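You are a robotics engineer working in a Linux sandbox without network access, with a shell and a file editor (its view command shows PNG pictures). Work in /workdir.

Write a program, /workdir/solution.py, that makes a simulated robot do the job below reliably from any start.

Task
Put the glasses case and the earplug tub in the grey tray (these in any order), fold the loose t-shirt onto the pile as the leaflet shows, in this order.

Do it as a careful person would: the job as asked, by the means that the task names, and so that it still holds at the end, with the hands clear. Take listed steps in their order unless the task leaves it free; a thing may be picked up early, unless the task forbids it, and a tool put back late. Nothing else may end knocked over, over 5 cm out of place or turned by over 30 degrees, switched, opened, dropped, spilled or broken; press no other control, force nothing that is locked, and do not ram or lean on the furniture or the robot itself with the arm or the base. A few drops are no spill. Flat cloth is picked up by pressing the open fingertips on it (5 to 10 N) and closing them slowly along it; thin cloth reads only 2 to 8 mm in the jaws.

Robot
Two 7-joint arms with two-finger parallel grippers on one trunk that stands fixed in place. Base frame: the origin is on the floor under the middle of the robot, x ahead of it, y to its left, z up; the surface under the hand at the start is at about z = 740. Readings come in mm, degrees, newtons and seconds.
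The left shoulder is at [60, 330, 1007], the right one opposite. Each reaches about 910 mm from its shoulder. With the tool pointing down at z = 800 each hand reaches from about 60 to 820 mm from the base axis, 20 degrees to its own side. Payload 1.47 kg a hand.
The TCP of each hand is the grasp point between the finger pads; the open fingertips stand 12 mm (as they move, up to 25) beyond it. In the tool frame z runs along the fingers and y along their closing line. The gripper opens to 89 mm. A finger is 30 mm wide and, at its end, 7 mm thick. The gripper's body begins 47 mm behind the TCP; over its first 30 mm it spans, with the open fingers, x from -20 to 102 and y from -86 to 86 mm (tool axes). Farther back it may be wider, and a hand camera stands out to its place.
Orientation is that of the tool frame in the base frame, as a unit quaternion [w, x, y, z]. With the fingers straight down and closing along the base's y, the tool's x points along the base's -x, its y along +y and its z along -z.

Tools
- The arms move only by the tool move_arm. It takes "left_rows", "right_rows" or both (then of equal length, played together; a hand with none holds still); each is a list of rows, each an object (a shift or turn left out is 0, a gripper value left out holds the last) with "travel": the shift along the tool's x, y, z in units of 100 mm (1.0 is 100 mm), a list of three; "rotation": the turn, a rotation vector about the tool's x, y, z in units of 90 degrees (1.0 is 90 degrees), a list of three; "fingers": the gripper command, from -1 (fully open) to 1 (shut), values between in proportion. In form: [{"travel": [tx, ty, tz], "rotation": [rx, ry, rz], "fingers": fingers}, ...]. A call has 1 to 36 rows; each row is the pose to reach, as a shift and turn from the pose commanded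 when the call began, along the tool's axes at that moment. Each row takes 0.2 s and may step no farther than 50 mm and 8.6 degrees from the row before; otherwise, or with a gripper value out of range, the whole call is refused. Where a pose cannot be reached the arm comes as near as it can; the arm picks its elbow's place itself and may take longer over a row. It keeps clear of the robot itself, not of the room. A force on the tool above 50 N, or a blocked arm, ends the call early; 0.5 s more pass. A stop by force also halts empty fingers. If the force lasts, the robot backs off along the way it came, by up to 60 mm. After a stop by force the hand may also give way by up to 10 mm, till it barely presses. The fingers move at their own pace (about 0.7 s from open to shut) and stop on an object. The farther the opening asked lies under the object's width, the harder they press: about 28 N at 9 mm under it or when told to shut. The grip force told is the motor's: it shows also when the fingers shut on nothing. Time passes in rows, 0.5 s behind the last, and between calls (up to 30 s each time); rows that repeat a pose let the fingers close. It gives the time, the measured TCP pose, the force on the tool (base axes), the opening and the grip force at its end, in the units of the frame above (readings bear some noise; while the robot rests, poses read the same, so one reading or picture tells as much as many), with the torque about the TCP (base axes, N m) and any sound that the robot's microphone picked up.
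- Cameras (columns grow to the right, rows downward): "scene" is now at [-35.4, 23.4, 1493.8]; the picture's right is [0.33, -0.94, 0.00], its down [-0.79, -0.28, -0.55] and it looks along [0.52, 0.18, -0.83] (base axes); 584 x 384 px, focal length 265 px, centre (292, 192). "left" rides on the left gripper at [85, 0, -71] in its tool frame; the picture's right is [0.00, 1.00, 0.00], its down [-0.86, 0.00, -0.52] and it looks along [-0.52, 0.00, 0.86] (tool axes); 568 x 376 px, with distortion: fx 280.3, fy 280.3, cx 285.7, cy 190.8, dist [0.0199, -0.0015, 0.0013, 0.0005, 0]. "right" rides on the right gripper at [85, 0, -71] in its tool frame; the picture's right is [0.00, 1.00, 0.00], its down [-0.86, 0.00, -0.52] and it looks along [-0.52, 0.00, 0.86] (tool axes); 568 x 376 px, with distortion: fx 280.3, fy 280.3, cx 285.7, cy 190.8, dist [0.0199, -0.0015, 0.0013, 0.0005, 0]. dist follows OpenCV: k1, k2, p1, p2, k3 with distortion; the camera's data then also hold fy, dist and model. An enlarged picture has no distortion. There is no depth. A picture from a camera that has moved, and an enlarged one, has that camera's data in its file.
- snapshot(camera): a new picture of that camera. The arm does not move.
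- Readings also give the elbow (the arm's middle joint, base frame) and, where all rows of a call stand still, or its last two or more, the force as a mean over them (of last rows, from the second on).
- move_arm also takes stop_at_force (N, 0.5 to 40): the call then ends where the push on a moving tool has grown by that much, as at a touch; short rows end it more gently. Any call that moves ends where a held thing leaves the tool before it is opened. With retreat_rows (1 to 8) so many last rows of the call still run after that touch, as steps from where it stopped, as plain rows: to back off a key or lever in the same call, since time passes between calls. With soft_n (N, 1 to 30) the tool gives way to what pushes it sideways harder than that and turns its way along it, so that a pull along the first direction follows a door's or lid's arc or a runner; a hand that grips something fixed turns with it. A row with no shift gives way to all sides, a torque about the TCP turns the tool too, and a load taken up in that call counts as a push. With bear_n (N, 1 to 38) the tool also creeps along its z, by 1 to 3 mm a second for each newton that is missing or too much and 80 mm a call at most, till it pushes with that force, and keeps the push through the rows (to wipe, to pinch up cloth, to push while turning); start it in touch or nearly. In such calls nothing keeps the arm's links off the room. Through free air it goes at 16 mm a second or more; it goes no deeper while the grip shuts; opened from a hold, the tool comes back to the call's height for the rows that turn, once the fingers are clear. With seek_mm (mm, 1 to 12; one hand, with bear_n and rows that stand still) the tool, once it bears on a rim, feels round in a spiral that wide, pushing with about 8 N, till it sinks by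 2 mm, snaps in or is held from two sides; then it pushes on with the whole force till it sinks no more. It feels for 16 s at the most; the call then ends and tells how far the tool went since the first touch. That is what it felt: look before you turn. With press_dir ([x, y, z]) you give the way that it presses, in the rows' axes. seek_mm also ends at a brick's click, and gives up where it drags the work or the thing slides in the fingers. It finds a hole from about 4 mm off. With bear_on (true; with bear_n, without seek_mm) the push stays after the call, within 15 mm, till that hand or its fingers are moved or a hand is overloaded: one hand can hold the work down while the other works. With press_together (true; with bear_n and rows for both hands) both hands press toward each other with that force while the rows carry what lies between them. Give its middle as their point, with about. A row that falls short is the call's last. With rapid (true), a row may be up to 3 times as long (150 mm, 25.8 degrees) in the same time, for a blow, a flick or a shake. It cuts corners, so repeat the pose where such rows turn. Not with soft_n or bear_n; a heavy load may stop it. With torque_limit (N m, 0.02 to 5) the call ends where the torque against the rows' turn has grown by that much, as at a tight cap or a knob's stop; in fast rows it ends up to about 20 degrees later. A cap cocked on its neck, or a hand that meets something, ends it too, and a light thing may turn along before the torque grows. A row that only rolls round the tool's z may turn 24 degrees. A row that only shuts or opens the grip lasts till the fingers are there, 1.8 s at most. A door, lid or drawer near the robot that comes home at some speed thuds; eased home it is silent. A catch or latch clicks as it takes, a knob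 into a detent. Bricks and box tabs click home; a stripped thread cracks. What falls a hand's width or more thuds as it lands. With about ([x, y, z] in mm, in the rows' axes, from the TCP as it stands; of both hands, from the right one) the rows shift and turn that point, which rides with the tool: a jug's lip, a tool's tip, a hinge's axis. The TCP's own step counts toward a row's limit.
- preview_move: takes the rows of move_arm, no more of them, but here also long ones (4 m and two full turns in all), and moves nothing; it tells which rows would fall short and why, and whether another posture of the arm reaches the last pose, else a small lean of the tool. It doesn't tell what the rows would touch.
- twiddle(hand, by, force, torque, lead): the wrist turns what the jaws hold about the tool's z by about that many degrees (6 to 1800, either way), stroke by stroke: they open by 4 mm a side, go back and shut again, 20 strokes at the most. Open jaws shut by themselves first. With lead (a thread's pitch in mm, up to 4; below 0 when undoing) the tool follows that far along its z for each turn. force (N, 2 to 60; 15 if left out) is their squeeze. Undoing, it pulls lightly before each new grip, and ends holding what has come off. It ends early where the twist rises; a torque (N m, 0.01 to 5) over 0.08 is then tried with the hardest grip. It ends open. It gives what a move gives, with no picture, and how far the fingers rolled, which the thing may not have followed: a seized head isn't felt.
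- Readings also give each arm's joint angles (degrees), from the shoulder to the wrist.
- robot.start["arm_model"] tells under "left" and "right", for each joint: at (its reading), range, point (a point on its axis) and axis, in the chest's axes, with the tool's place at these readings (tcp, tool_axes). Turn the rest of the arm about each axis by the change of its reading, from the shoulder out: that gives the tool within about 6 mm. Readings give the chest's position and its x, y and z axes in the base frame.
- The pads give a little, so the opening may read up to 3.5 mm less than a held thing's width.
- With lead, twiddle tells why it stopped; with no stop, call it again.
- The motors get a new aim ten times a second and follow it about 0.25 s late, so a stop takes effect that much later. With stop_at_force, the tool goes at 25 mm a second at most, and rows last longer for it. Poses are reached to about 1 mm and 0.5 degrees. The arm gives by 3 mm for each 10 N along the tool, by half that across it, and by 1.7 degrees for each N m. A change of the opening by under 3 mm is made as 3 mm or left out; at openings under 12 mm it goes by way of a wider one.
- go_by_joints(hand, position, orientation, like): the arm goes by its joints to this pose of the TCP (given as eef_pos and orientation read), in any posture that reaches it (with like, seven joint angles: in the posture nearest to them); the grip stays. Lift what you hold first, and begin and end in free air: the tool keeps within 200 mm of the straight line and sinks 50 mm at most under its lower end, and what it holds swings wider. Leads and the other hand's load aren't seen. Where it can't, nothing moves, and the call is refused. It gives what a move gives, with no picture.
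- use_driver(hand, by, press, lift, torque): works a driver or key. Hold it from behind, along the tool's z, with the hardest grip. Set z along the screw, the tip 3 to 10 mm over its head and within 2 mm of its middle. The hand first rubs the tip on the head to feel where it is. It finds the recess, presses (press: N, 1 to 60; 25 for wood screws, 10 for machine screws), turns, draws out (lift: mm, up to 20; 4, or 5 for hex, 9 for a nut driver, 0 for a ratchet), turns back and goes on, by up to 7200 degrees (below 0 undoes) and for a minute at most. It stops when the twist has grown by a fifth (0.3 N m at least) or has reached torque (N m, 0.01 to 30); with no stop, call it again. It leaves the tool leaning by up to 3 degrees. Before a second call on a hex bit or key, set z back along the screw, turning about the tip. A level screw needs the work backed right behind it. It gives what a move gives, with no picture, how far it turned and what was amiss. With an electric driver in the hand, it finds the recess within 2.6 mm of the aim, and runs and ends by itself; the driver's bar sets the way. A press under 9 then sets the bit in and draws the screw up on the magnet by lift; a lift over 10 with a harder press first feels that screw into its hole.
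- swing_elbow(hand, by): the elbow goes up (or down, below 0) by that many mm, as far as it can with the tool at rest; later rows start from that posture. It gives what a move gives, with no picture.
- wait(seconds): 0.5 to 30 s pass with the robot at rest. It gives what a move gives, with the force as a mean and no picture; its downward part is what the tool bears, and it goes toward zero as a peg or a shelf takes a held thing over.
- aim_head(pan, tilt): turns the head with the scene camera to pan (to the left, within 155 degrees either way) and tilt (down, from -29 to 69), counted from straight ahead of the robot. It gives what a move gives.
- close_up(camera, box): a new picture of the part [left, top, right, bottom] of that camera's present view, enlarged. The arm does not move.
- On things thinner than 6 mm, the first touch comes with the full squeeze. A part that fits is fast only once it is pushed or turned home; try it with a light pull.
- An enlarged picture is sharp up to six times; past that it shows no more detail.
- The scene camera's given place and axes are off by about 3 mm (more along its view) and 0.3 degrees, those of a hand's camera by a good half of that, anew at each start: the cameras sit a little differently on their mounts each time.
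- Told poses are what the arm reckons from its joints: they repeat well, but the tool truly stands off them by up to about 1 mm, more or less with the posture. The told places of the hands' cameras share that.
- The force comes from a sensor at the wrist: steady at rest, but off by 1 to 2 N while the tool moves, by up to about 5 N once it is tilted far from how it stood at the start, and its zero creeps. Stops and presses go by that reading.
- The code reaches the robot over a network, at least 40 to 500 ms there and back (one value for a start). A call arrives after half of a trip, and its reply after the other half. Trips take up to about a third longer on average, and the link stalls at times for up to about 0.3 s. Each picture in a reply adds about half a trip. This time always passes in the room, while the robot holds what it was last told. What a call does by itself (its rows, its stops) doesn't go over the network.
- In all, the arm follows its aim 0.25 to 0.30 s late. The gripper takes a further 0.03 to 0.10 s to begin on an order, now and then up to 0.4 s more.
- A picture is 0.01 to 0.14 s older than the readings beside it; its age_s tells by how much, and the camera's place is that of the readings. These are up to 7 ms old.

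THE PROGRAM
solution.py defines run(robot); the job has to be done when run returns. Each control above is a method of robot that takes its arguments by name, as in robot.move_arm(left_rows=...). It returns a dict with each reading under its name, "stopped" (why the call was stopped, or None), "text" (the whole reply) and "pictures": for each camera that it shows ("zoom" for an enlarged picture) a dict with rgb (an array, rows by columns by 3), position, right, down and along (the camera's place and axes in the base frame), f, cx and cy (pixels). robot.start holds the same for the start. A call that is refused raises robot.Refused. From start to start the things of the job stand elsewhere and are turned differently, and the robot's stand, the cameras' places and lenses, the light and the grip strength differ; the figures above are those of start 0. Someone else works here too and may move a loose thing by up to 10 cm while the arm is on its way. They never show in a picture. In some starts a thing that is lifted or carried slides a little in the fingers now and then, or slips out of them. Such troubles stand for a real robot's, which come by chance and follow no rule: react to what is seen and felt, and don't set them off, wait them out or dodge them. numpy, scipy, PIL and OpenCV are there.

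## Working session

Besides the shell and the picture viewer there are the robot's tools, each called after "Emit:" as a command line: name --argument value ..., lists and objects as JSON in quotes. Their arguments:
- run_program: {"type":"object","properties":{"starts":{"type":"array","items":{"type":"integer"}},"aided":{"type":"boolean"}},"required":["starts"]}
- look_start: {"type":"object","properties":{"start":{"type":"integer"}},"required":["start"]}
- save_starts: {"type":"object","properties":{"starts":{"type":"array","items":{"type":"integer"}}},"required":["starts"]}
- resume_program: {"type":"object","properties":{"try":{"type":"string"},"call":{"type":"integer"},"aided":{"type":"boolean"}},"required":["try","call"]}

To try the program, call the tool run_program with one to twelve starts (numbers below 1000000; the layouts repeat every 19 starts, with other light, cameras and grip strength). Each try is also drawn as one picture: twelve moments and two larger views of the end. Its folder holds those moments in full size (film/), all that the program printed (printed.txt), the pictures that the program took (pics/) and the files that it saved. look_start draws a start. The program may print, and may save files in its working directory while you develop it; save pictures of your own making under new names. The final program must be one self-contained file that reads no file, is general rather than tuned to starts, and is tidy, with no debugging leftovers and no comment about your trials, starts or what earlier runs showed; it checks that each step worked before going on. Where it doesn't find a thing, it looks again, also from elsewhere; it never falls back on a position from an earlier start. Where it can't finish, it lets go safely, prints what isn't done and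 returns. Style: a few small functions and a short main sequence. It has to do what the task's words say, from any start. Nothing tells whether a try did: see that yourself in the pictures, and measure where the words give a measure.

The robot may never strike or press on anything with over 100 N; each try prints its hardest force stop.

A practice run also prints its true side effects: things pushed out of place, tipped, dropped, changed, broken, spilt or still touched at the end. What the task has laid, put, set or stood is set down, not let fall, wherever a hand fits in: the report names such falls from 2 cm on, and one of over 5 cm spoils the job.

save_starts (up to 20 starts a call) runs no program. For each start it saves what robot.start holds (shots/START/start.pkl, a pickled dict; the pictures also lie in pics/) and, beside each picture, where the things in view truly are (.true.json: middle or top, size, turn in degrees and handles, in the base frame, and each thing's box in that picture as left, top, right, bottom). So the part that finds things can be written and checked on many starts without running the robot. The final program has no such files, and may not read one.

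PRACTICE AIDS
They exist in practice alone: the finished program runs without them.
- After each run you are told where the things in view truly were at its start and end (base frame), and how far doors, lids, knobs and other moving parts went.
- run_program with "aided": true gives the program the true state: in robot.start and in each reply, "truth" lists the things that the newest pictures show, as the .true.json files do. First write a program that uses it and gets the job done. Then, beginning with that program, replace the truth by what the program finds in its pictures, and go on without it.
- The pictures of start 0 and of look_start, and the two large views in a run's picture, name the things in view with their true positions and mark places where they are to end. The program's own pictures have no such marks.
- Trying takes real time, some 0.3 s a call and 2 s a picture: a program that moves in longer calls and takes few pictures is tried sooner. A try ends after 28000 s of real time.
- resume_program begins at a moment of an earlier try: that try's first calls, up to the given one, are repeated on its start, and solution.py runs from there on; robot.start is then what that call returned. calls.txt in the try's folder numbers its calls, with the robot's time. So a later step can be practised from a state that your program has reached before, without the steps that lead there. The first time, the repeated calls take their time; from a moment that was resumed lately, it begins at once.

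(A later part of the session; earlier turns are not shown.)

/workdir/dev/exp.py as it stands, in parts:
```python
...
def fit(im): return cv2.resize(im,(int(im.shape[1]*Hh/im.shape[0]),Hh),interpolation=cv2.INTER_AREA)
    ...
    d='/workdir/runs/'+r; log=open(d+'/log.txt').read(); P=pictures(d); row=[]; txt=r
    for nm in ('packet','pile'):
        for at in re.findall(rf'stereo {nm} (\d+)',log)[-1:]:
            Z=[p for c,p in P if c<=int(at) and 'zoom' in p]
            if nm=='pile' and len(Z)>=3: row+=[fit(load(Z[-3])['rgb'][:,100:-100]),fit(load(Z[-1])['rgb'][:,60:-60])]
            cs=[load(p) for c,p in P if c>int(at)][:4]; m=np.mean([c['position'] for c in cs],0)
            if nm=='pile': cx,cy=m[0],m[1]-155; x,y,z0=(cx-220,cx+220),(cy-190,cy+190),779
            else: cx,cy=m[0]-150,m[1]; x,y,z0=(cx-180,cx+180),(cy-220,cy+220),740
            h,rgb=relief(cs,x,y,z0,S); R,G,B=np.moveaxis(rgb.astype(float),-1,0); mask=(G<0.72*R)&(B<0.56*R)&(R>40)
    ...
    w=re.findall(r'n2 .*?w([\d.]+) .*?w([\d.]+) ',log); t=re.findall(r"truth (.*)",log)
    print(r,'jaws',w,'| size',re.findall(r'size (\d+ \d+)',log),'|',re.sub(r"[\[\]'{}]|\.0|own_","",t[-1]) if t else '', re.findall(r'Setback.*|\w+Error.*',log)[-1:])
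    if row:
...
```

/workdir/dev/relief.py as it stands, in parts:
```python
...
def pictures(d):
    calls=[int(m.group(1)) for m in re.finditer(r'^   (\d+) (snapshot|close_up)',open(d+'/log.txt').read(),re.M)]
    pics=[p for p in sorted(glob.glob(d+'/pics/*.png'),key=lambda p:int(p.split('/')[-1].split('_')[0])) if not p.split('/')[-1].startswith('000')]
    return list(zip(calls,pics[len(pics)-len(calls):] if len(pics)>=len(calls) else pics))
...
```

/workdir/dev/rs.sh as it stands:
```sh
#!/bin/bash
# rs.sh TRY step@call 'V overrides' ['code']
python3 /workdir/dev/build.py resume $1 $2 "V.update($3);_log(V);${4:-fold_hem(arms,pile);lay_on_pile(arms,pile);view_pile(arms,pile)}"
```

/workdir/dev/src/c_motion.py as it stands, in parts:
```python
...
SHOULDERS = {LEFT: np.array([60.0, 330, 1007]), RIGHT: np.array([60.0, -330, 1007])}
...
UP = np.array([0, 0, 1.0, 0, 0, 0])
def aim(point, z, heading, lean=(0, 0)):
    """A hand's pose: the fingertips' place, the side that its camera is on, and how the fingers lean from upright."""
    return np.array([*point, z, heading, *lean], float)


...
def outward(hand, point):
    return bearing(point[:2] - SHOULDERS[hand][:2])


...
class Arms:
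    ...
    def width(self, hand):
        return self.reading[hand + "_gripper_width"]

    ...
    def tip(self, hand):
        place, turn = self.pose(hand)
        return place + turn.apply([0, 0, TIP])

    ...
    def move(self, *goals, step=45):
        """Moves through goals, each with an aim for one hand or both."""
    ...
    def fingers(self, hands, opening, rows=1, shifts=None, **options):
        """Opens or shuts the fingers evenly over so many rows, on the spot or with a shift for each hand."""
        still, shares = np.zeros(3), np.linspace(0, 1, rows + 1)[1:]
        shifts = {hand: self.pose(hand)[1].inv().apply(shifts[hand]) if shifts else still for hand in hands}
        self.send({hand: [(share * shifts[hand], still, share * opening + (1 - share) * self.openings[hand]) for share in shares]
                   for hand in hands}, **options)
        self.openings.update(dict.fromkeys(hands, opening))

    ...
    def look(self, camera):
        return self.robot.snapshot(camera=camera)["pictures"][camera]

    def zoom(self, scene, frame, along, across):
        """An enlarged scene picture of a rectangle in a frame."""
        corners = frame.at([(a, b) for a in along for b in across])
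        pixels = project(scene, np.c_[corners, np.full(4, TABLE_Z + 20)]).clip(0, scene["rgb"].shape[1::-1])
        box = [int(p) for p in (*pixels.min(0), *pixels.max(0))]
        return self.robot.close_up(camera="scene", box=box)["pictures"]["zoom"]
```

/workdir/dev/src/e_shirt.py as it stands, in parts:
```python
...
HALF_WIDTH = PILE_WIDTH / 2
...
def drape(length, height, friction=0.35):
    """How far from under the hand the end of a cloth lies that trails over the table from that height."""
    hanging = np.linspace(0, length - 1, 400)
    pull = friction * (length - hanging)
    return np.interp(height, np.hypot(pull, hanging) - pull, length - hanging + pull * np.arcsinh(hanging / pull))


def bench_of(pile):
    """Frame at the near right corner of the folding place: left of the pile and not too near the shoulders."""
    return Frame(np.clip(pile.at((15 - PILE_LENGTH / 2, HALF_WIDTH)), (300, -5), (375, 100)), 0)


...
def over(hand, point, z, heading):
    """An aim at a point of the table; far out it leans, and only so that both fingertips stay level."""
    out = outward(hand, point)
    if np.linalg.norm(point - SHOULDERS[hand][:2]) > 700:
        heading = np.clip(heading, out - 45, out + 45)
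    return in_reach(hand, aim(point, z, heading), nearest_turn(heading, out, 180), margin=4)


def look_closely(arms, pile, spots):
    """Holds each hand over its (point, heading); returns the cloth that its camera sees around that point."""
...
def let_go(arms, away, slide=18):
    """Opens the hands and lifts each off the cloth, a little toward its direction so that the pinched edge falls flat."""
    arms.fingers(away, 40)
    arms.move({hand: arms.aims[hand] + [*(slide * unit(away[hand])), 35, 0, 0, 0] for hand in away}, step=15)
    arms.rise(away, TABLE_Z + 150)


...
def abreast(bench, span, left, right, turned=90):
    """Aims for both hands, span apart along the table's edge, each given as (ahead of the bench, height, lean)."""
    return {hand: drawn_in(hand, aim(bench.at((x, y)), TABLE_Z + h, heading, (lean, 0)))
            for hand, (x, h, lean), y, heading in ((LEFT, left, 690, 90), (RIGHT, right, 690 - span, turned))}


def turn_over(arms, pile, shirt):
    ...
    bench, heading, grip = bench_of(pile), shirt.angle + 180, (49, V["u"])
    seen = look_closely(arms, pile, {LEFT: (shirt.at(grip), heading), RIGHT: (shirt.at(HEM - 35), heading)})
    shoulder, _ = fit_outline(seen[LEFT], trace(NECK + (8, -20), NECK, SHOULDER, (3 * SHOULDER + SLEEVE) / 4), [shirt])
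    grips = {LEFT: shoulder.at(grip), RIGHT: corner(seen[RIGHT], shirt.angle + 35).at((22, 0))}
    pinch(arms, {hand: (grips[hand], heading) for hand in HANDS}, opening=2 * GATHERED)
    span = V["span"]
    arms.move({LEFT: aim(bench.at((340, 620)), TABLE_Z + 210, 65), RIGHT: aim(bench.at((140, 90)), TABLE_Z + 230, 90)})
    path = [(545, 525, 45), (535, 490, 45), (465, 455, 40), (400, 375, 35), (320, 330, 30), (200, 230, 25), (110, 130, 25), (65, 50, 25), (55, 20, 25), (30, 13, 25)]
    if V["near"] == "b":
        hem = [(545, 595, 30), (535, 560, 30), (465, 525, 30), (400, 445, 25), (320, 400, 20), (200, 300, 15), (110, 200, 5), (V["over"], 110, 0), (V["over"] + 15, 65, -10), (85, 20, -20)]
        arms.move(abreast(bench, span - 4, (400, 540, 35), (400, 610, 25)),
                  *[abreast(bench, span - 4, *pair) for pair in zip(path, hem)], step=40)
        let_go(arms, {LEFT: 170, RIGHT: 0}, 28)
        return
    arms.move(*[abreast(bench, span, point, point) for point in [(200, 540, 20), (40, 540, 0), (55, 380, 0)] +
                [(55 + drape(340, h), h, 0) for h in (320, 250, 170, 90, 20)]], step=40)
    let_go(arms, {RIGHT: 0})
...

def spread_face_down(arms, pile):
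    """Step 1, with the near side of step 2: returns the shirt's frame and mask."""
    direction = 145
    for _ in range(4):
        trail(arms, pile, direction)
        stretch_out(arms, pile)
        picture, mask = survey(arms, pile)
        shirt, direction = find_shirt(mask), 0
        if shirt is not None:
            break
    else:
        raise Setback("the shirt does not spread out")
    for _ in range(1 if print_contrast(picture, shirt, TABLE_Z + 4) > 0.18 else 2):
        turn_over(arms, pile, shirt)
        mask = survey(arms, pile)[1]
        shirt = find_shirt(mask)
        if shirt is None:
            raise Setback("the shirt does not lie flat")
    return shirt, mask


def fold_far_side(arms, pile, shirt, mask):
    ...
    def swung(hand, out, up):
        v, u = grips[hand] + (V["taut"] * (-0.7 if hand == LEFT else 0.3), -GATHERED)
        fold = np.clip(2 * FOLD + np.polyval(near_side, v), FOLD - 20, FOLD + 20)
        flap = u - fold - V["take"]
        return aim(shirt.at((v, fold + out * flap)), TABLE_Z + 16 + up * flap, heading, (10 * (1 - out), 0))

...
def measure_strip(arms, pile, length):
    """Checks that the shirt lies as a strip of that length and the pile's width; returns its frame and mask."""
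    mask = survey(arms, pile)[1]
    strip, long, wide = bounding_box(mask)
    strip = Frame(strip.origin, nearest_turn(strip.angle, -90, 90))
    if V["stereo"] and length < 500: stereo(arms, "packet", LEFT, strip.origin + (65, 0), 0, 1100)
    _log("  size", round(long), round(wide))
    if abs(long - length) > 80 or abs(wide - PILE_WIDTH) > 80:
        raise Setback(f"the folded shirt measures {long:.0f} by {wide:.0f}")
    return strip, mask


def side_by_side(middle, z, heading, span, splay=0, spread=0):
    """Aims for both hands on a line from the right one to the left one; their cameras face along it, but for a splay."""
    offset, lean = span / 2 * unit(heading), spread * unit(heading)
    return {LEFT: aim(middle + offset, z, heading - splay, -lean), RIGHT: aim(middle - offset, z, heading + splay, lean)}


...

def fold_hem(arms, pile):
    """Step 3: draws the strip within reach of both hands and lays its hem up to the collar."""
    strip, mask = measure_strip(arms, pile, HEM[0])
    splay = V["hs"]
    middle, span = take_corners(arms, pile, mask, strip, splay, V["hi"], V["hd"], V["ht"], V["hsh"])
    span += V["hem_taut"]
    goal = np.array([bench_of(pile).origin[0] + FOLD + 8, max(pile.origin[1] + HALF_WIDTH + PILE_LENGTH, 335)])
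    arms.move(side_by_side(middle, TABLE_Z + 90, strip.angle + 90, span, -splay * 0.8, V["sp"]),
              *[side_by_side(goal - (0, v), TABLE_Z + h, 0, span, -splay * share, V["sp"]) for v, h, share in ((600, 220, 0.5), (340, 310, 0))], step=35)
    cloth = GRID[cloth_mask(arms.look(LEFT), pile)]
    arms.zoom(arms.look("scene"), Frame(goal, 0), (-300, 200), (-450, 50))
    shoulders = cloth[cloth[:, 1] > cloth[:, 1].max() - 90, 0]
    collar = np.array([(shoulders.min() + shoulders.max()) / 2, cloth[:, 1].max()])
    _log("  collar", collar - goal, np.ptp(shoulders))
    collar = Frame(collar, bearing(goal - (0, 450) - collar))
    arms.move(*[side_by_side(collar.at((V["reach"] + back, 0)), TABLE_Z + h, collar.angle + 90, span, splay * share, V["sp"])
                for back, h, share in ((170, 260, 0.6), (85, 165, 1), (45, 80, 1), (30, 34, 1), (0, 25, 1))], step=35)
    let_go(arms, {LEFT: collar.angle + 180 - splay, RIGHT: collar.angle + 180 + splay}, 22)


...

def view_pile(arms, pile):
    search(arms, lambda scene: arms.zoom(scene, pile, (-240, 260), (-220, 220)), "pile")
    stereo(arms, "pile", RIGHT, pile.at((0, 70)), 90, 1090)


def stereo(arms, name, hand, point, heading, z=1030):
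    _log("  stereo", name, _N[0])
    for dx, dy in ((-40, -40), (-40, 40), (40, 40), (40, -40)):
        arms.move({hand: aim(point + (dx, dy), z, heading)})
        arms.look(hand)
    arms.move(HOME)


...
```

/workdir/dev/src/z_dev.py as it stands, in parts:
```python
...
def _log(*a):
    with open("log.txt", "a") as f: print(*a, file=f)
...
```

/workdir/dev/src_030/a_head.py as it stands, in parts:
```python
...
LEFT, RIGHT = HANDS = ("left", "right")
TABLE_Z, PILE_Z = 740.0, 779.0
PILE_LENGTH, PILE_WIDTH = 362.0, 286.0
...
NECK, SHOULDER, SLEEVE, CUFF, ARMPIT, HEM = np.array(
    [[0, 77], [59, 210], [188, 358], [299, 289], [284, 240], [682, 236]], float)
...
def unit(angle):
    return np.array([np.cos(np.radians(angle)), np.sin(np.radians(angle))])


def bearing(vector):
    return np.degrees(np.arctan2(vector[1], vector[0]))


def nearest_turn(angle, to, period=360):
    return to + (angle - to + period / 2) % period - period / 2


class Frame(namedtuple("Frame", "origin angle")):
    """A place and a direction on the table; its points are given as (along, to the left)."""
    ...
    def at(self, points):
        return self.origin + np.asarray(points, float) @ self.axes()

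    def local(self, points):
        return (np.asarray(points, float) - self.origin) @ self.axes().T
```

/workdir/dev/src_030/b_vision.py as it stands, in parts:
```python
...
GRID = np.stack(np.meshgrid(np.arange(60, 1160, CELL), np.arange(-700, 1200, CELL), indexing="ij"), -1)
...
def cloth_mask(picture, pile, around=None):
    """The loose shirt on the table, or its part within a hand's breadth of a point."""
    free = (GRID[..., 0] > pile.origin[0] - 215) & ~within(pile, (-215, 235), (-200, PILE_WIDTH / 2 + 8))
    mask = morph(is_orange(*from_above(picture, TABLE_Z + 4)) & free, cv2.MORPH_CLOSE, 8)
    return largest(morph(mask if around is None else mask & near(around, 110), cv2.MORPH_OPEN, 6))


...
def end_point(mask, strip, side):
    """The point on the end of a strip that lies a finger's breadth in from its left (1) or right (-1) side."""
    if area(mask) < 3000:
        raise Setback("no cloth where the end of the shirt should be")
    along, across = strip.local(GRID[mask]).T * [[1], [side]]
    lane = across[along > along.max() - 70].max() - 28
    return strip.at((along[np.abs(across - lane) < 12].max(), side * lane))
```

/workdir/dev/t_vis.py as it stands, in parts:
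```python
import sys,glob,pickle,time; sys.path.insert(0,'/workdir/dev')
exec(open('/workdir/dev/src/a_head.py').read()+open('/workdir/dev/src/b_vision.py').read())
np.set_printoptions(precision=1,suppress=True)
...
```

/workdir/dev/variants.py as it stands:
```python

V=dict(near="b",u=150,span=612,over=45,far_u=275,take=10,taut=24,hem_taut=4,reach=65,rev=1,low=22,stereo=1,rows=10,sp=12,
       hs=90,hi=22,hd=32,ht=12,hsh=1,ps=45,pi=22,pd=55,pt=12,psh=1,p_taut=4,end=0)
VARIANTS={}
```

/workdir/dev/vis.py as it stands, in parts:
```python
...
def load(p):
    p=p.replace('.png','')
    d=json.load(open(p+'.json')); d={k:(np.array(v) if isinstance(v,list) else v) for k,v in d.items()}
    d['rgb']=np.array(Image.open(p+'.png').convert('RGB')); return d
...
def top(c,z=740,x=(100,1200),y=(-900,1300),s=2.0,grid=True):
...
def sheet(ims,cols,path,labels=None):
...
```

Emit:
resume_program --try "030_start17" --call 152 --aided true

```text
start 17: the program ran to its end; ended at 367 s after 42 calls; force stops 0; side effects: none; picture: runs/033_start17/film.png
truly, at the start (base frame, mm): glasses case middle [327.0, -91.0, 799.0], turned -78.0 degrees; grey tray inside top [668.0, -80.0, 744.0], turned -90.0 degrees; earplug tub middle [437.0, -71.0, 796.0], turned -90.0 degrees; orange work t-shirt middle [417.0, 388.0, 761.0], its own corners (two of the hem, then the upper outer ends) [[324.0, 437.0, 761.0], [362.0, 388.0, 759.0], [322.0, 428.0, 741.0], [333.0, 610.0, 741.0]], the middle of its top edge [520.0, 496.0, 741.0], 25% lying open; folded work t-shirt middle [400.0, -105.0, 769.0], turned -89.0 degrees; folded work t-shirt middle [418.0, -99.0, 749.0], turned -91.0 degrees; grey tray middle [668.0, -80.0, 755.0], turned -90.0 degrees
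truly, at the end (base frame, mm): glasses case middle [668.0, -117.0, 764.0], turned -90.0 degrees; grey tray inside top [668.0, -81.0, 744.0], turned -90.0 degrees; earplug tub middle [669.0, 2.0, 761.0], turned -13.0 degrees; orange work t-shirt middle [438.0, 196.0, 754.0], its own corners (two of the hem, then the upper outer ends) [[540.0, 325.0, 750.0], [327.0, 264.0, 754.0], [487.0, 215.0, 745.0], [516.0, 281.0, 749.0]], the middle of its top edge [451.0, 382.0, 742.0], 29% lying open; folded work t-shirt middle [400.0, -105.0, 769.0], turned -89.0 degrees; folded work t-shirt middle [418.0, -99.0, 749.0], turned -91.0 degrees; grey tray middle [668.0, -81.0, 755.0], turned -90.0 degrees
rt 264 calls 194
```

```bash
cd /workdir; dev/rs.sh 030_start17 fold_hem@152 'hs=45,hd=26,hi=20,sp=15,reach=65' 'fold_hem(arms,pile);measure_strip(arms,pile,362)'
```

```text
950 lines
```

Emit:
resume_program --try "030_start17" --call 152 --aided true

```text
start 17: the program ran to its end; ended at 361 s after 42 calls; force stops 0; side effects: none; picture: runs/034_start17/film.png
truly, at the start (base frame, mm): glasses case middle [327.0, -91.0, 799.0], turned -78.0 degrees; grey tray inside top [668.0, -80.0, 744.0], turned -90.0 degrees; earplug tub middle [437.0, -71.0, 796.0], turned -90.0 degrees; orange work t-shirt middle [417.0, 388.0, 761.0], its own corners (two of the hem, then the upper outer ends) [[324.0, 437.0, 761.0], [362.0, 388.0, 759.0], [322.0, 428.0, 741.0], [333.0, 610.0, 741.0]], the middle of its top edge [520.0, 496.0, 741.0], 25% lying open; folded work t-shirt middle [400.0, -105.0, 769.0], turned -89.0 degrees; folded work t-shirt middle [418.0, -99.0, 749.0], turned -91.0 degrees; grey tray middle [668.0, -80.0, 755.0], turned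 -90.0 degrees
truly, at the end (base frame, mm): glasses case middle [668.0, -117.0, 764.0], turned -90.0 degrees; grey tray inside top [668.0, -81.0, 744.0], turned -90.0 degrees; earplug tub middle [669.0, 2.0, 761.0], turned -13.0 degrees; orange work t-shirt middle [422.0, 204.0, 754.0], its own corners (two of the hem, then the upper outer ends) [[474.0, 355.0, 750.0], [327.0, 326.0, 749.0], [472.0, 222.0, 745.0], [498.0, 290.0, 749.0]], the middle of its top edge [433.0, 389.0, 742.0], 27% lying open; folded work t-shirt middle [400.0, -105.0, 769.0], turned -89.0 degrees; folded work t-shirt middle [418.0, -99.0, 749.0], turned -91.0 degrees; grey tray middle [668.0, -81.0, 755.0], turned -90.0 degrees
rt 239 calls 194
```

```bash
cd /workdir; python3 dev/exp.py 3 1.3
```

```text
032_start17 jaws [('6.0', '2.4'), ('39.6', '40.0')] | size ['682 272', '362 302'] | top_z: 782, corners: 431, 365, 744, 348, 272, 772, 489, 242, 745, 519, 307, 751, neck: 456, 408, 742 []
033_start17 jaws [('2.8', '4.8'), ('40.4', '40.0')] | size ['682 272', '346 340'] | top_z: 798, corners: 540, 325, 750, 327, 264, 754, 487, 215, 745, 516, 281, 749, neck: 451, 382, 742 []
034_start17 jaws [('3.6', '3.2'), ('39.6', '39.6')] | size ['682 272', '352 312'] | top_z: 797, corners: 474, 355, 750, 327, 326, 749, 472, 222, 745, 498, 290, 749, neck: 433, 389, 742 []
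```

View /tmp/a.png

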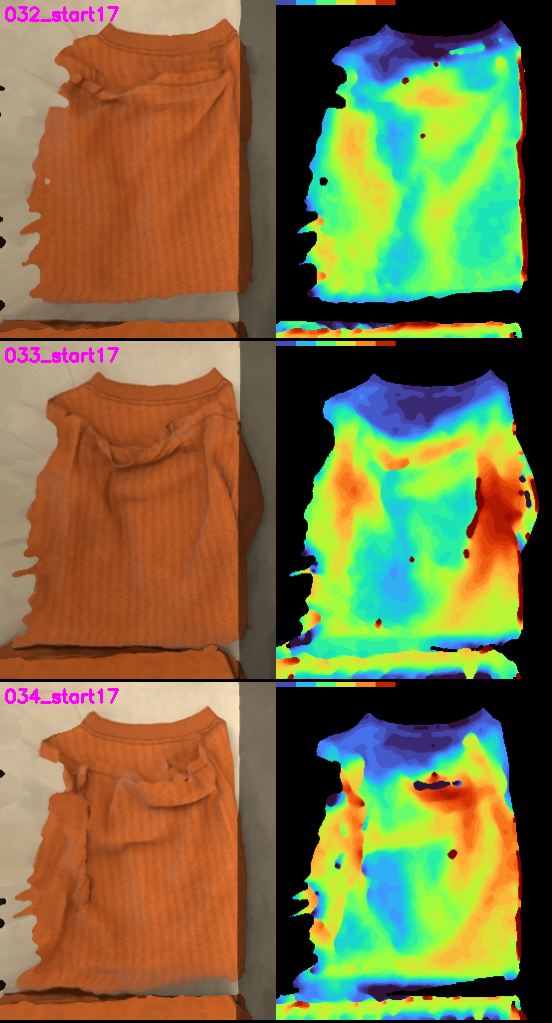

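```bash
cd /workdir; grep '^>\|edges\|collar' runs/032_start17/log.txt | cut -c1-220; python3 - <<'E'
import sys; sys.path.insert(0,'dev')
from vis import *; from relief import pictures
ims=[];L=[]
for r in ('032','033'):
    P=pictures(f'runs/{r}_start17')
    for c,p in P:
        if c>168 and ('left' in p or 'zoom' in p) and len(ims)<(3 if r=='032' else 6): ims.append(load(p)['rgb'][:376,:568]); L.append(r+':'+str(c))
sheet(ims,3,'/tmp/a.png',L)
E
sed -i 's/hs=90,hi=22,hd=32,ht=12,hsh=1,ps=45,pi=22,pd=55/hs=0,hi=20,hd=22,ht=12,hsh=1,ps=0,pi=22,pd=50/; s/sp=12/sp=0/' dev/variants.py
```

```text
> fold_hem @153 F([ 400. -102.],0.0)
> measure_strip @153 F([ 400. -102.],0.0) 682.00
  edges {'left': (Frame(origin=array([552.,  94.]), angle=np.float64(90.0)), np.float64(0.0)), 'right': (Frame(origin=array([396.,  94.]), angle=np.float64(90.0)), np.float64(0.0))}
  collar [-7. 21.] 256.0
> measure_strip @178 F([ 400. -102.],0.0) 362.00
```

View /tmp/a.png

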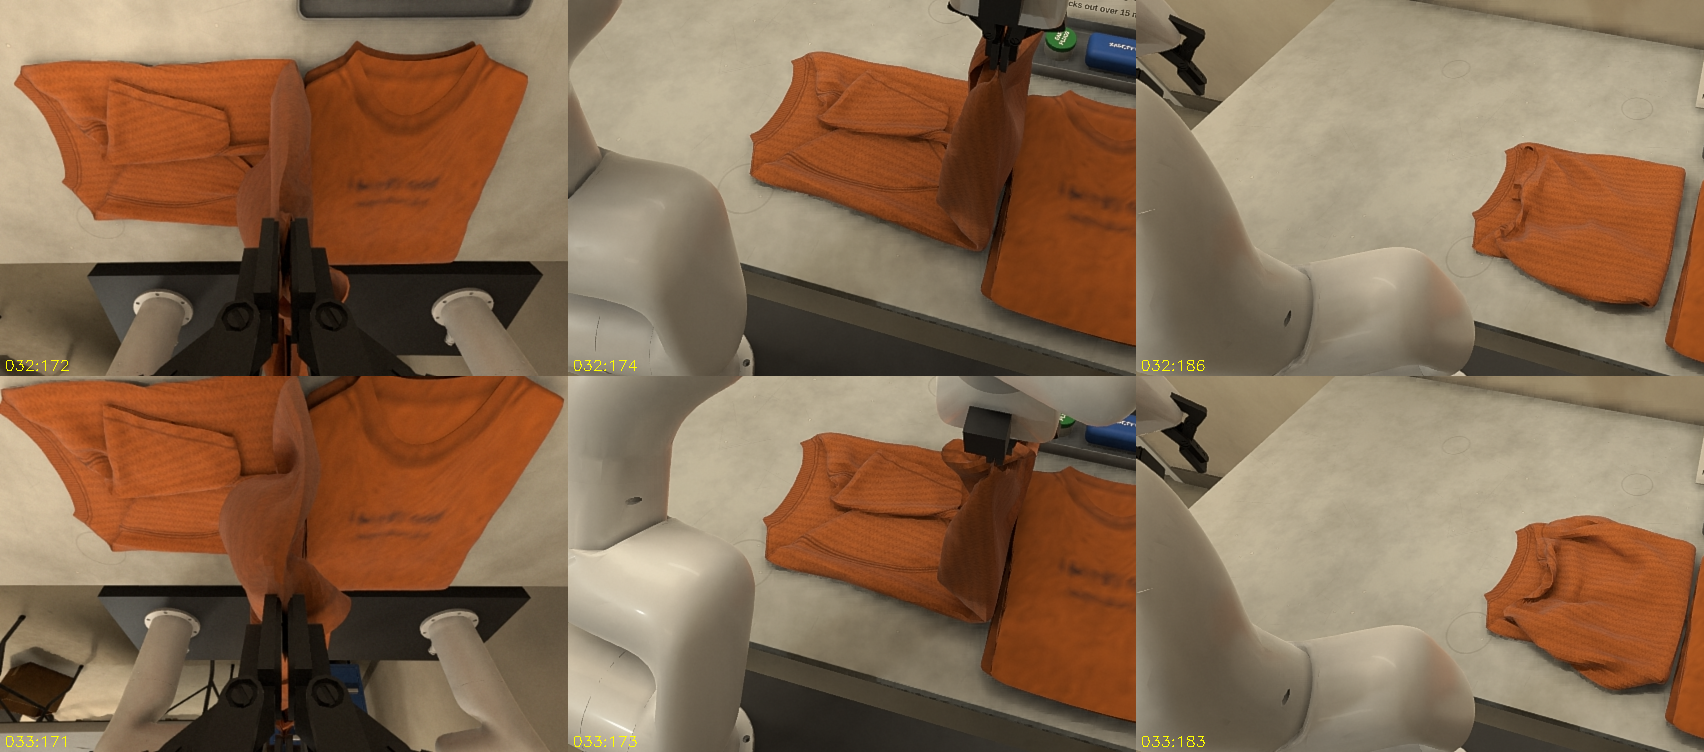

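```bash
cd /workdir; dev/rs.sh 032_start17 measure_strip@178 'stereo=0,end=5' 'lay_on_pile(arms,pile);view_pile(arms,pile)'
```

```text
950 lines
```

Emit:
resume_program --try "032_start17" --call 178 --aided true

```text
start 17: the program ran to its end; ended at 421 s after 47 calls; force stops 0; side effects: none; picture: runs/035_start17/film.png
truly, at the start (base frame, mm): glasses case middle [327.0, -91.0, 799.0], turned -78.0 degrees; grey tray inside top [668.0, -80.0, 744.0], turned -90.0 degrees; earplug tub middle [437.0, -71.0, 796.0], turned -90.0 degrees; orange work t-shirt middle [417.0, 388.0, 761.0], its own corners (two of the hem, then the upper outer ends) [[324.0, 437.0, 761.0], [362.0, 388.0, 759.0], [322.0, 428.0, 741.0], [333.0, 610.0, 741.0]], the middle of its top edge [520.0, 496.0, 741.0], 25% lying open; folded work t-shirt middle [400.0, -105.0, 769.0], turned -89.0 degrees; folded work t-shirt middle [418.0, -99.0, 749.0], turned -91.0 degrees; grey tray middle [668.0, -80.0, 755.0], turned -90.0 degrees
truly, at the end (base frame, mm): glasses case middle [668.0, -117.0, 764.0], turned -90.0 degrees; grey tray inside top [668.0, -81.0, 744.0], turned -90.0 degrees; earplug tub middle [669.0, 2.0, 761.0], turned -13.0 degrees; orange work t-shirt middle [363.0, -141.0, 797.0], its own corners (two of the hem, then the upper outer ends) [[320.0, -224.0, 792.0], [453.0, -203.0, 787.0], [397.0, -79.0, 789.0], [255.0, -3.0, 790.0]], the middle of its top edge [559.0, -76.0, 781.0], 28% lying open; folded work t-shirt middle [400.0, -105.0, 769.0], turned -89.0 degrees; folded work t-shirt middle [418.0, -99.0, 749.0], turned -91.0 degrees; grey tray middle [668.0, -81.0, 755.0], turned -90.0 degrees
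rt 378 calls 225
```

```bash
cd /workdir; python3 dev/exp.py 1 1.1; grep 'edges\|hanging' runs/035_start17/log.txt | cut -c1-200
```

```text
035_start17 jaws [('3.6', '8.0'), ('39.6', '39.6')] | size ['362 302'] | top_z: 832, corners: 320, -224, 792, 453, -203, 787, 397, -79, 789, 255, -3, 790, neck: 559, -76, 781 []
  edges {'left': (Frame(origin=array([522., 430.]), angle=np.float64(270.76389837265015)), np.float64(0.7638983726501465)), 'right': (Frame(origin=array([334., 402.]), angle=np.float64(270.76389837265
  hanging 312.9261904222594 184.52077247043644
```

View /tmp/a.png

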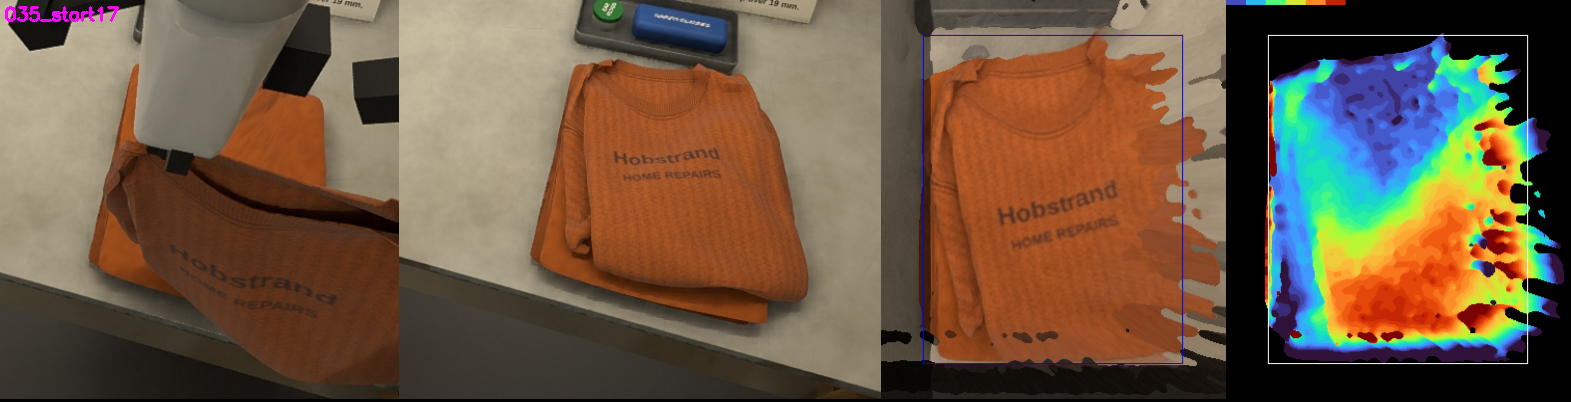

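```bash
cd /workdir; python3 dev/hand.py 030 fold_hem 1,3,4,5,6,10,13,17 right,left 0 1.0 110
```

```text
(no output)
```

View /tmp/a.png

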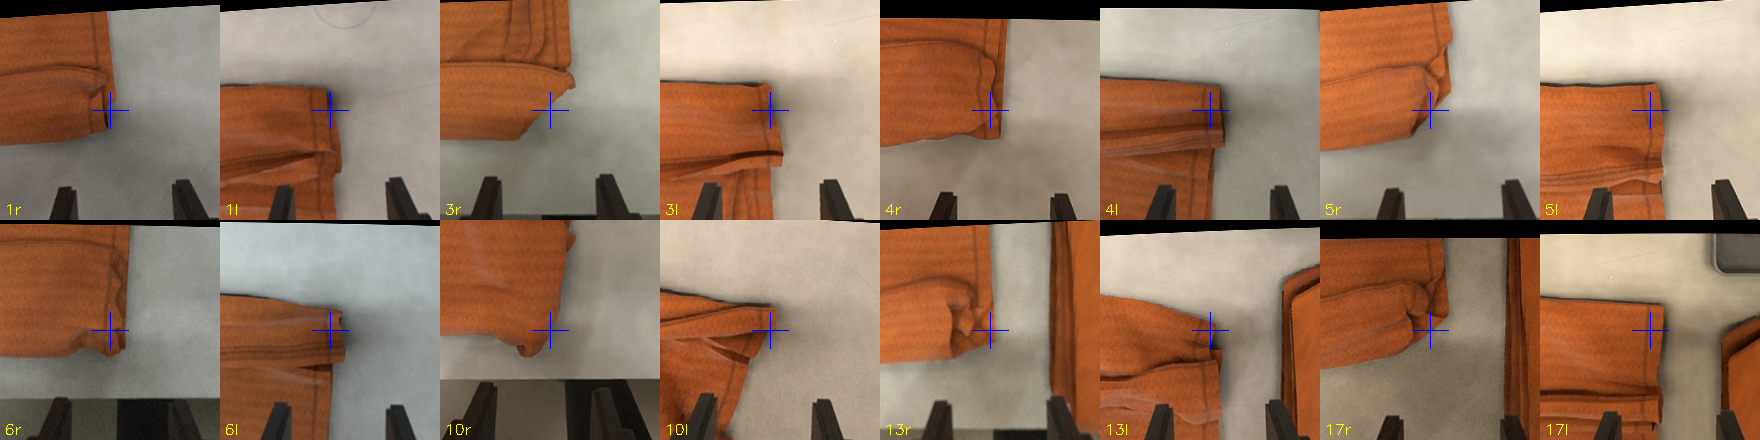

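```bash
cd /workdir; python3 - <<'E'
p='dev/src/e_shirt.py'; s=open(p).read()
a=s.index('def side_by_side'); b=s.index('def view_pile')
new='''def side_by_side(middle, z, heading, span):
    """Aims for both hands on a line from the right one to the left one; their cameras face along it."""
    offset = span / 2 * unit(heading)
    return {LEFT: aim(middle + offset, z, heading), RIGHT: aim(middle - offset, z, heading)}


def gather(arms, grips, inward, opening, tilt):
    """Holds the cloth down with one finger at each grip, and sweeps all layers of its end up to there with the other."""
    low, sweeps = {}, {}
    for hand, grip in grips.items():
        heading = over(hand, grip, TABLE_Z, nearest_turn(inward + 90, 0, 180))[3]
        way = unit(nearest_turn(heading + 90, inward, 180))
        sweeps[hand] = np.r_[opening / 2 * way, 0]
        low[hand] = over(hand, grip - opening / 2 * way, TABLE_Z + 16, heading) + np.r_[0, 0, 0, 0, tilt * way]
    arms.openings.update(dict.fromkeys(grips, opening))
    arms.move({hand: low[hand] + 60 * UP for hand in grips}, low)
    arms.fingers(grips, opening, rows=8, bear_n=V["force"])
    arms.fingers(grips, 0, rows=V["rows"], shifts=sweeps, bear_n=V["force"])
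    arms.aims.update({hand: np.r_[arms.tip(hand), low[hand][3:]] for hand in grips})
    return (grips[LEFT] + grips[RIGHT]) / 2, np.linalg.norm(grips[LEFT] - grips[RIGHT])


def fold_hem(arms, pile):
    """Step 3: draws the strip within reach of both hands and lays its hem up to the collar; returns where it let go."""
    strip, mask = measure_strip(arms, pile, HEM[0])
    heading, sides = strip.angle + 90, {LEFT: 1, RIGHT: -1}
    seen = look_closely(arms, pile, {hand: (end_point(mask, strip, sides[hand]), heading) for hand in HANDS})
    ends = {hand: end_point(seen[hand], strip, sides[hand]) for hand in HANDS}
    _log("  ends", ends)
    middle, span = gather(arms, {hand: ends[hand] - V["hd"] * unit(strip.angle) for hand in HANDS}, strip.angle + 180, V["hd"] + 14, V["ht"])
    span += V["hem_taut"]
    goal = np.array([max(441, pile.origin[0] - 32), max(pile.origin[1] + HALF_WIDTH + PILE_LENGTH - 10, 310)])
    arms.move(side_by_side(middle, TABLE_Z + 90, heading, span),
              *[side_by_side(goal - (0, v), TABLE_Z + h, 0, span) for v, h in ((585, 220), (335, 310))], step=35)
    cloth = GRID[cloth_mask(arms.look(LEFT), pile)]
    shoulders = cloth[cloth[:, 1] > cloth[:, 1].max() - 90, 0]
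    collar = np.array([(shoulders.min() + shoulders.max()) / 2, cloth[:, 1].max()])
    _log("  collar", collar - goal, np.ptp(shoulders), span)
    collar = Frame(collar, bearing(goal - (0, 450) - collar))
    arms.move(*[side_by_side(collar.at((V["reach"] + back, 0)), TABLE_Z + h, collar.angle + 90, span)
                for back, h in ((170, 260), (85, 165), (45, 80), (30, 34), (0, 25))], step=35)
    released = {hand: Frame(arms.tip(hand)[:2], collar.angle) for hand in HANDS}
    let_go(arms, dict.fromkeys(HANDS, collar.angle + 180), 25)
    return released


def lay_on_pile(arms, pile, hem):
    """Step 4: lifts the packet by its shoulders and hem, and draws it onto the pile over the near end, which turns it over."""
    mask = measure_strip(arms, pile, PILE_LENGTH)[1]
    inward = hem[LEFT].angle
    middle, span = gather(arms, {hand: hem[hand].at((V["pd"], 0)) for hand in HANDS}, inward, V["reach"] + V["pd"] + 3, V["pt"])
    span += V["p_taut"]
    along = Frame(middle, inward).local(GRID[mask])[:, 0]
    hanging, end = along.max(), -np.ptp(along) / 2 + V["end"]
    arms.move(*[side_by_side(middle + back * unit(inward), TABLE_Z + h, inward + 90, span)
                for back, h in ((20, 110), (110, 260), (200, hanging + 90))], step=35)
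    _log("  hanging", hanging, span, arms.width(LEFT), arms.width(RIGHT))

    def laying(x, h):
        return side_by_side(pile.at((end + x, 0)), PILE_Z + h, pile.angle + 90, span)

    arms.move(side_by_side(pile.at((-90, 130)), PILE_Z + hanging + 55, inward + 145, span), laying(-30, hanging + 45), step=30)
    arms.zoom(arms.look("scene"), pile, (-240, 260), (-200, 200))
    arms.move(laying(-30, hanging - 25), *[laying(drape(hanging, h, 0.6) - 25, h) for h in hanging * np.array([0.85, 0.7, 0.5, 0.3, 0.12])],
              laying(hanging, V["low"]), step=20)
    arms.zoom(arms.look("scene"), pile, (-240, 260), (-200, 200))
    let_go(arms, dict.fromkeys(HANDS, 0), 22)


'''
s=s[:a]+new+s[b:]
s=s.replace('''            fold_hem(arms, pile)
            lay_on_pile(arms, pile)''','''            lay_on_pile(arms, pile, fold_hem(arms, pile))''')
s=s.replace('''    return Frame(np.clip(pile.at((15 - PILE_LENGTH / 2, HALF_WIDTH)), (300, -5), (375, 100)), 0)''',
'''    x, y = pile.at((-5 - PILE_LENGTH / 2, HALF_WIDTH))
    x = np.clip(x, 300, 355)
    return Frame(np.array([x, np.clip(y, 295 - x, 100)]), 0)''')
s=s.replace('''    out = outward(hand, point)
    if np.linalg.norm(point - SHOULDERS[hand][:2]) > 700:
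        heading = np.clip(heading, out - 45, out + 45)''','''    out = outward(hand, point)
    free = np.interp(np.linalg.norm(point - SHOULDERS[hand][:2]), (698, 700, 760, 810), (180, 55, 40, 15))
    heading = np.clip(heading, out - free, out + free)''')
# drop variant n
a=s.index('    if V["near"] == "b":'); b=s.index('def spread_face_down')
s=s[:a]+'''    hem = [(545, 595, 30), (535, 560, 30), (465, 525, 30), (400, 445, 25), (320, 400, 20), (200, 300, 15), (110, 200, 5), (V["over"], 110, 0), (V["over"] + 15, 65, -10), (V["back"], 20, -20)]
    arms.move(abreast(bench, span - 4, (400, 540, 35), (400, 610, 25)),
              *[abreast(bench, span - 4, *pair) for pair in zip(path, hem)], step=40)
    let_go(arms, {LEFT: 170, RIGHT: 0}, 28)


'''+s[b:]
s=s.replace('flap = u - fold - V["take"]','flap = u - fold - V["take"][hand == RIGHT]')
open(p,'w').write(s)
p='dev/src/b_vision.py'; s=open(p).read()
s=s.replace("lane = across[along > along.max() - 70].max() - 28","lane = across[along > along.max() - 80].max() - V[\"hi\"]")
open(p,'w').write(s)
open('dev/variants.py','w').write('''
V=dict(u=150,span=612,over=45,back=85,far_u=275,take=(22,10),taut=24,hem_taut=4,reach=48,low=22,stereo=1,rows=10,force=8,
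       hi=25,hd=22,ht=12,pd=17,pt=12,p_taut=4,end=0)
VARIANTS={}
''')
E
sed -i "s/fold_hem(arms,pile);lay_on_pile(arms,pile);view/lay_on_pile(arms,pile,fold_hem(arms,pile));view/" dev/rs.sh
sed -i "s/w=re.findall(r'n2 .\*?w(\[\\\\d.\]+) .\*?w(\[\\\\d.\]+) ',log)/w=re.findall(r'n1[0-4] [^\\\\n]*? w([1-9]\\\\.\\\\d|1\\\\d\\\\.\\\\d) [^\\\\n]*? w([\\\\d.]+) ',log)[-4:]/" dev/exp.py; grep -n "w=re" dev/exp.py; dev/rs.sh 030_start17 fold_hem@152 ''
```

```text
25:    w=re.findall(r'n1[0-4] [^\n]*? w([1-9]\.\d|1\d\.\d) [^\n]*? w([\d.]+) ',log)[-4:]; t=re.findall(r"truth (.*)",log)
922 lines
```

Emit:
resume_program --try "030_start17" --call 152 --aided true

```text
start 17: the program ran to its end; ended at 420 s after 73 calls; force stops 0; side effects: none; picture: runs/036_start17/film.png
truly, at the start (base frame, mm): glasses case middle [327.0, -91.0, 799.0], turned -78.0 degrees; grey tray inside top [668.0, -80.0, 744.0], turned -90.0 degrees; earplug tub middle [437.0, -71.0, 796.0], turned -90.0 degrees; orange work t-shirt middle [417.0, 388.0, 761.0], its own corners (two of the hem, then the upper outer ends) [[324.0, 437.0, 761.0], [362.0, 388.0, 759.0], [322.0, 428.0, 741.0], [333.0, 610.0, 741.0]], the middle of its top edge [520.0, 496.0, 741.0], 25% lying open; folded work t-shirt middle [400.0, -105.0, 769.0], turned -89.0 degrees; folded work t-shirt middle [418.0, -99.0, 749.0], turned -91.0 degrees; grey tray middle [668.0, -80.0, 755.0], turned -90.0 degrees
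truly, at the end (base frame, mm): glasses case middle [668.0, -117.0, 764.0], turned -90.0 degrees; grey tray inside top [668.0, -81.0, 744.0], turned -90.0 degrees; earplug tub middle [669.0, 2.0, 761.0], turned -13.0 degrees; orange work t-shirt middle [382.0, -109.0, 792.0], its own corners (two of the hem, then the upper outer ends) [[535.0, -96.0, 792.0], [494.0, -192.0, 791.0], [375.0, -74.0, 804.0], [455.0, -27.0, 789.0]], the middle of its top edge [549.0, -87.0, 790.0], 27% lying open; folded work t-shirt middle [400.0, -105.0, 769.0], turned -89.0 degrees; folded work t-shirt middle [418.0, -99.0, 749.0], turned -91.0 degrees; grey tray middle [668.0, -81.0, 755.0], turned -90.0 degrees
rt 514 calls 225
```

```bash
cd /workdir; python3 dev/exp.py 1 1.25; grep 'ends\|hanging\|collar' runs/036_start17/log.txt | cut -c1-200
```

```text
036_start17 jaws [('3.6', '2.0'), ('9.6', '4.8')] | size ['682 272', '353 312'] | top_z: 821, corners: 535, -96, 792, 494, -192, 791, 375, -74, 804, 455, -27, 789, neck: 549, -87, 790 []
  ends {'left': array([555.,  94.]), 'right': array([367., 102.])}
  collar [-6. 19.] 258.0 192.17013578142522
  hanging 283.14221646864945 195.20117551062987 8.4 4.4
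```

View /tmp/a.png

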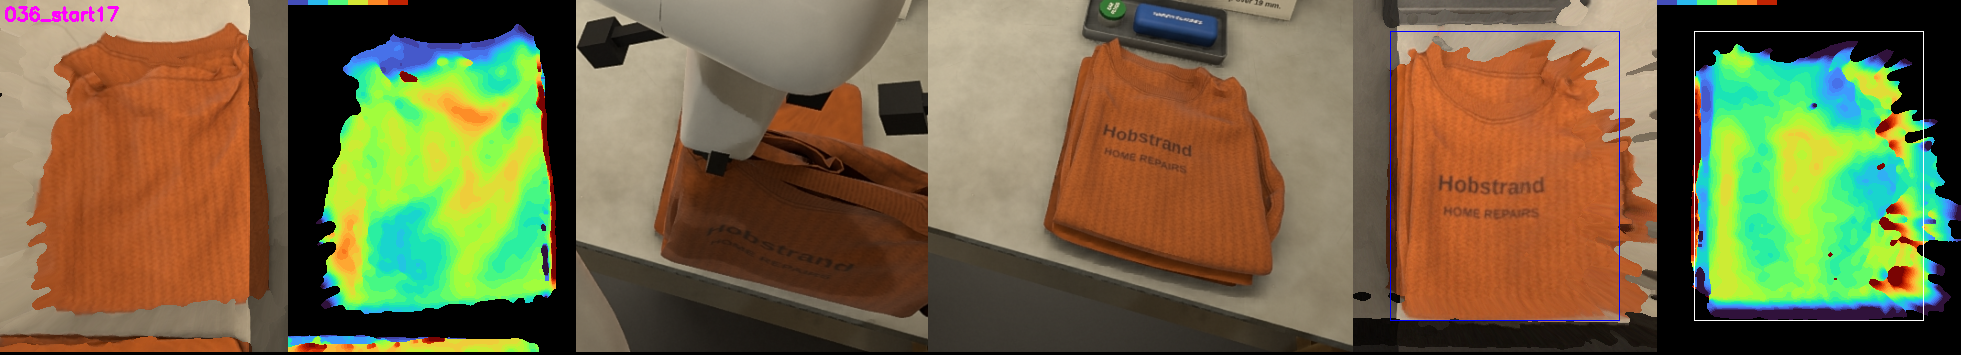

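```bash
cd /workdir; python3 - <<'E'
p='dev/src/e_shirt.py'; s=open(p).read()
s=s.replace('''def stereo(arms, name, hand, point, heading, z=1030):
    _log("  stereo", name, _N[0])
    for dx, dy in ((-40, -40), (-40, 40), (40, 40), (40, -40)):
        arms.move({hand: aim(point + (dx, dy), z, heading)})''','''def stereo(arms, name, hand, point, heading, z=1030):
    _log("  stereo", name, _N[0], *point)
    for dx, dy in ((-40, -30), (-40, 30), (40, 30), (40, -30))[::1]:
        arms.move({hand: aim(Frame(point, heading).at((dy - 50, dx)), z, heading, 17 * unit(heading))})''')
s=s.replace('stereo(arms, "pile", RIGHT, pile.at((0, 70)), 90, 1090)','stereo(arms, "pile", RIGHT, pile.origin, 90, 1130)')
s=s.replace('stereo(arms, "packet", LEFT, strip.origin + (65, 0), 0, 1100)','stereo(arms, "packet", LEFT, strip.origin, 0, 1100)')
s=s.replace('''              *[abreast(bench, span - 4, *pair) for pair in zip(path, hem)], step=40)''','''              *[abreast(bench, span - 4 + V["pull"] * (pair[1][1] < 100), *pair) for pair in zip(path, hem)], step=40)''')
open(p,'w').write(s)
p='dev/exp.py'; s=open(p).read()
s=s.replace('''for at in re.findall(rf'stereo {nm} (\\d+)',log)[-1:]:''','''for at,cx,cy in re.findall(rf'stereo {nm} (\\d+) (\\S+) (\\S+)',log)[-1:]:
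            cx,cy=float(cx),float(cy)''')
s=s.replace("cx,cy=m[0],m[1]-155; ","").replace("cx,cy=m[0]-150,m[1]; ","")
s=s.replace("row+=[fit(load(Z[-3])['rgb'][:,100:-100]),fit(load(Z[-1])['rgb'][:,60:-60])]","row+=[fit(load(Z[-1])['rgb'][:,110:-110])]")
s=s.replace("    for nm in ('packet','pile'):","""    for at in re.findall(r'> fold_hem @(\\d+)',log)[-1:]:
        Z=[p for c,p in P if c>int(at) and 'zoom' in p]; m=re.findall(r'= measure_strip \\(F\\(\\[ *(\\S+) +(\\S+?)\\]',log[log.rindex('> fold_hem'):])
        if Z and m: cx,cy=map(float,m[0]); row.append(fit(np.ascontiguousarray(np.rot90(top(load(Z[0]),z=748,x=(cx-180,cx+180),y=(cy-370,cy+370),s=S,grid=False),-1))))
    for nm in ('packet','pile'):""")
s=s.replace("print(r,'jaws',w,","print(r,'jaws',w,'hang',re.findall(r'hanging \\S+ (\\d+)\\S* (\\S+) (\\S+)',log),")
open(p,'w').write(s)
open('dev/variants.py','w').write('''
V=dict(u=150,span=612,over=45,back=85,pull=0,far_u=275,take=(28,10),taut=24,hem_taut=4,reach=58,low=22,stereo=1,rows=10,force=8,
       hi=25,hd=36,ht=12,pd=14,pt=12,p_taut=4,end=0)
P=dict(pull=12); B=dict(back=105); T=dict(ht=20,pt=20); D=dict(hd=28,reach=52,pd=17); S=dict(hem_taut=14,p_taut=12); U=dict(u=140)
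VARIANTS={0:{},1:P|T,2:B|D,3:P|B|S,4:U|T|S,5:P|D|U,6:B|T,8:P|B|U,10:S,13:P|B|D|T,14:U|B|S,17:P|U|D|S}
''')
E
python3 dev/build.py dev
```

```text
923 lines
```

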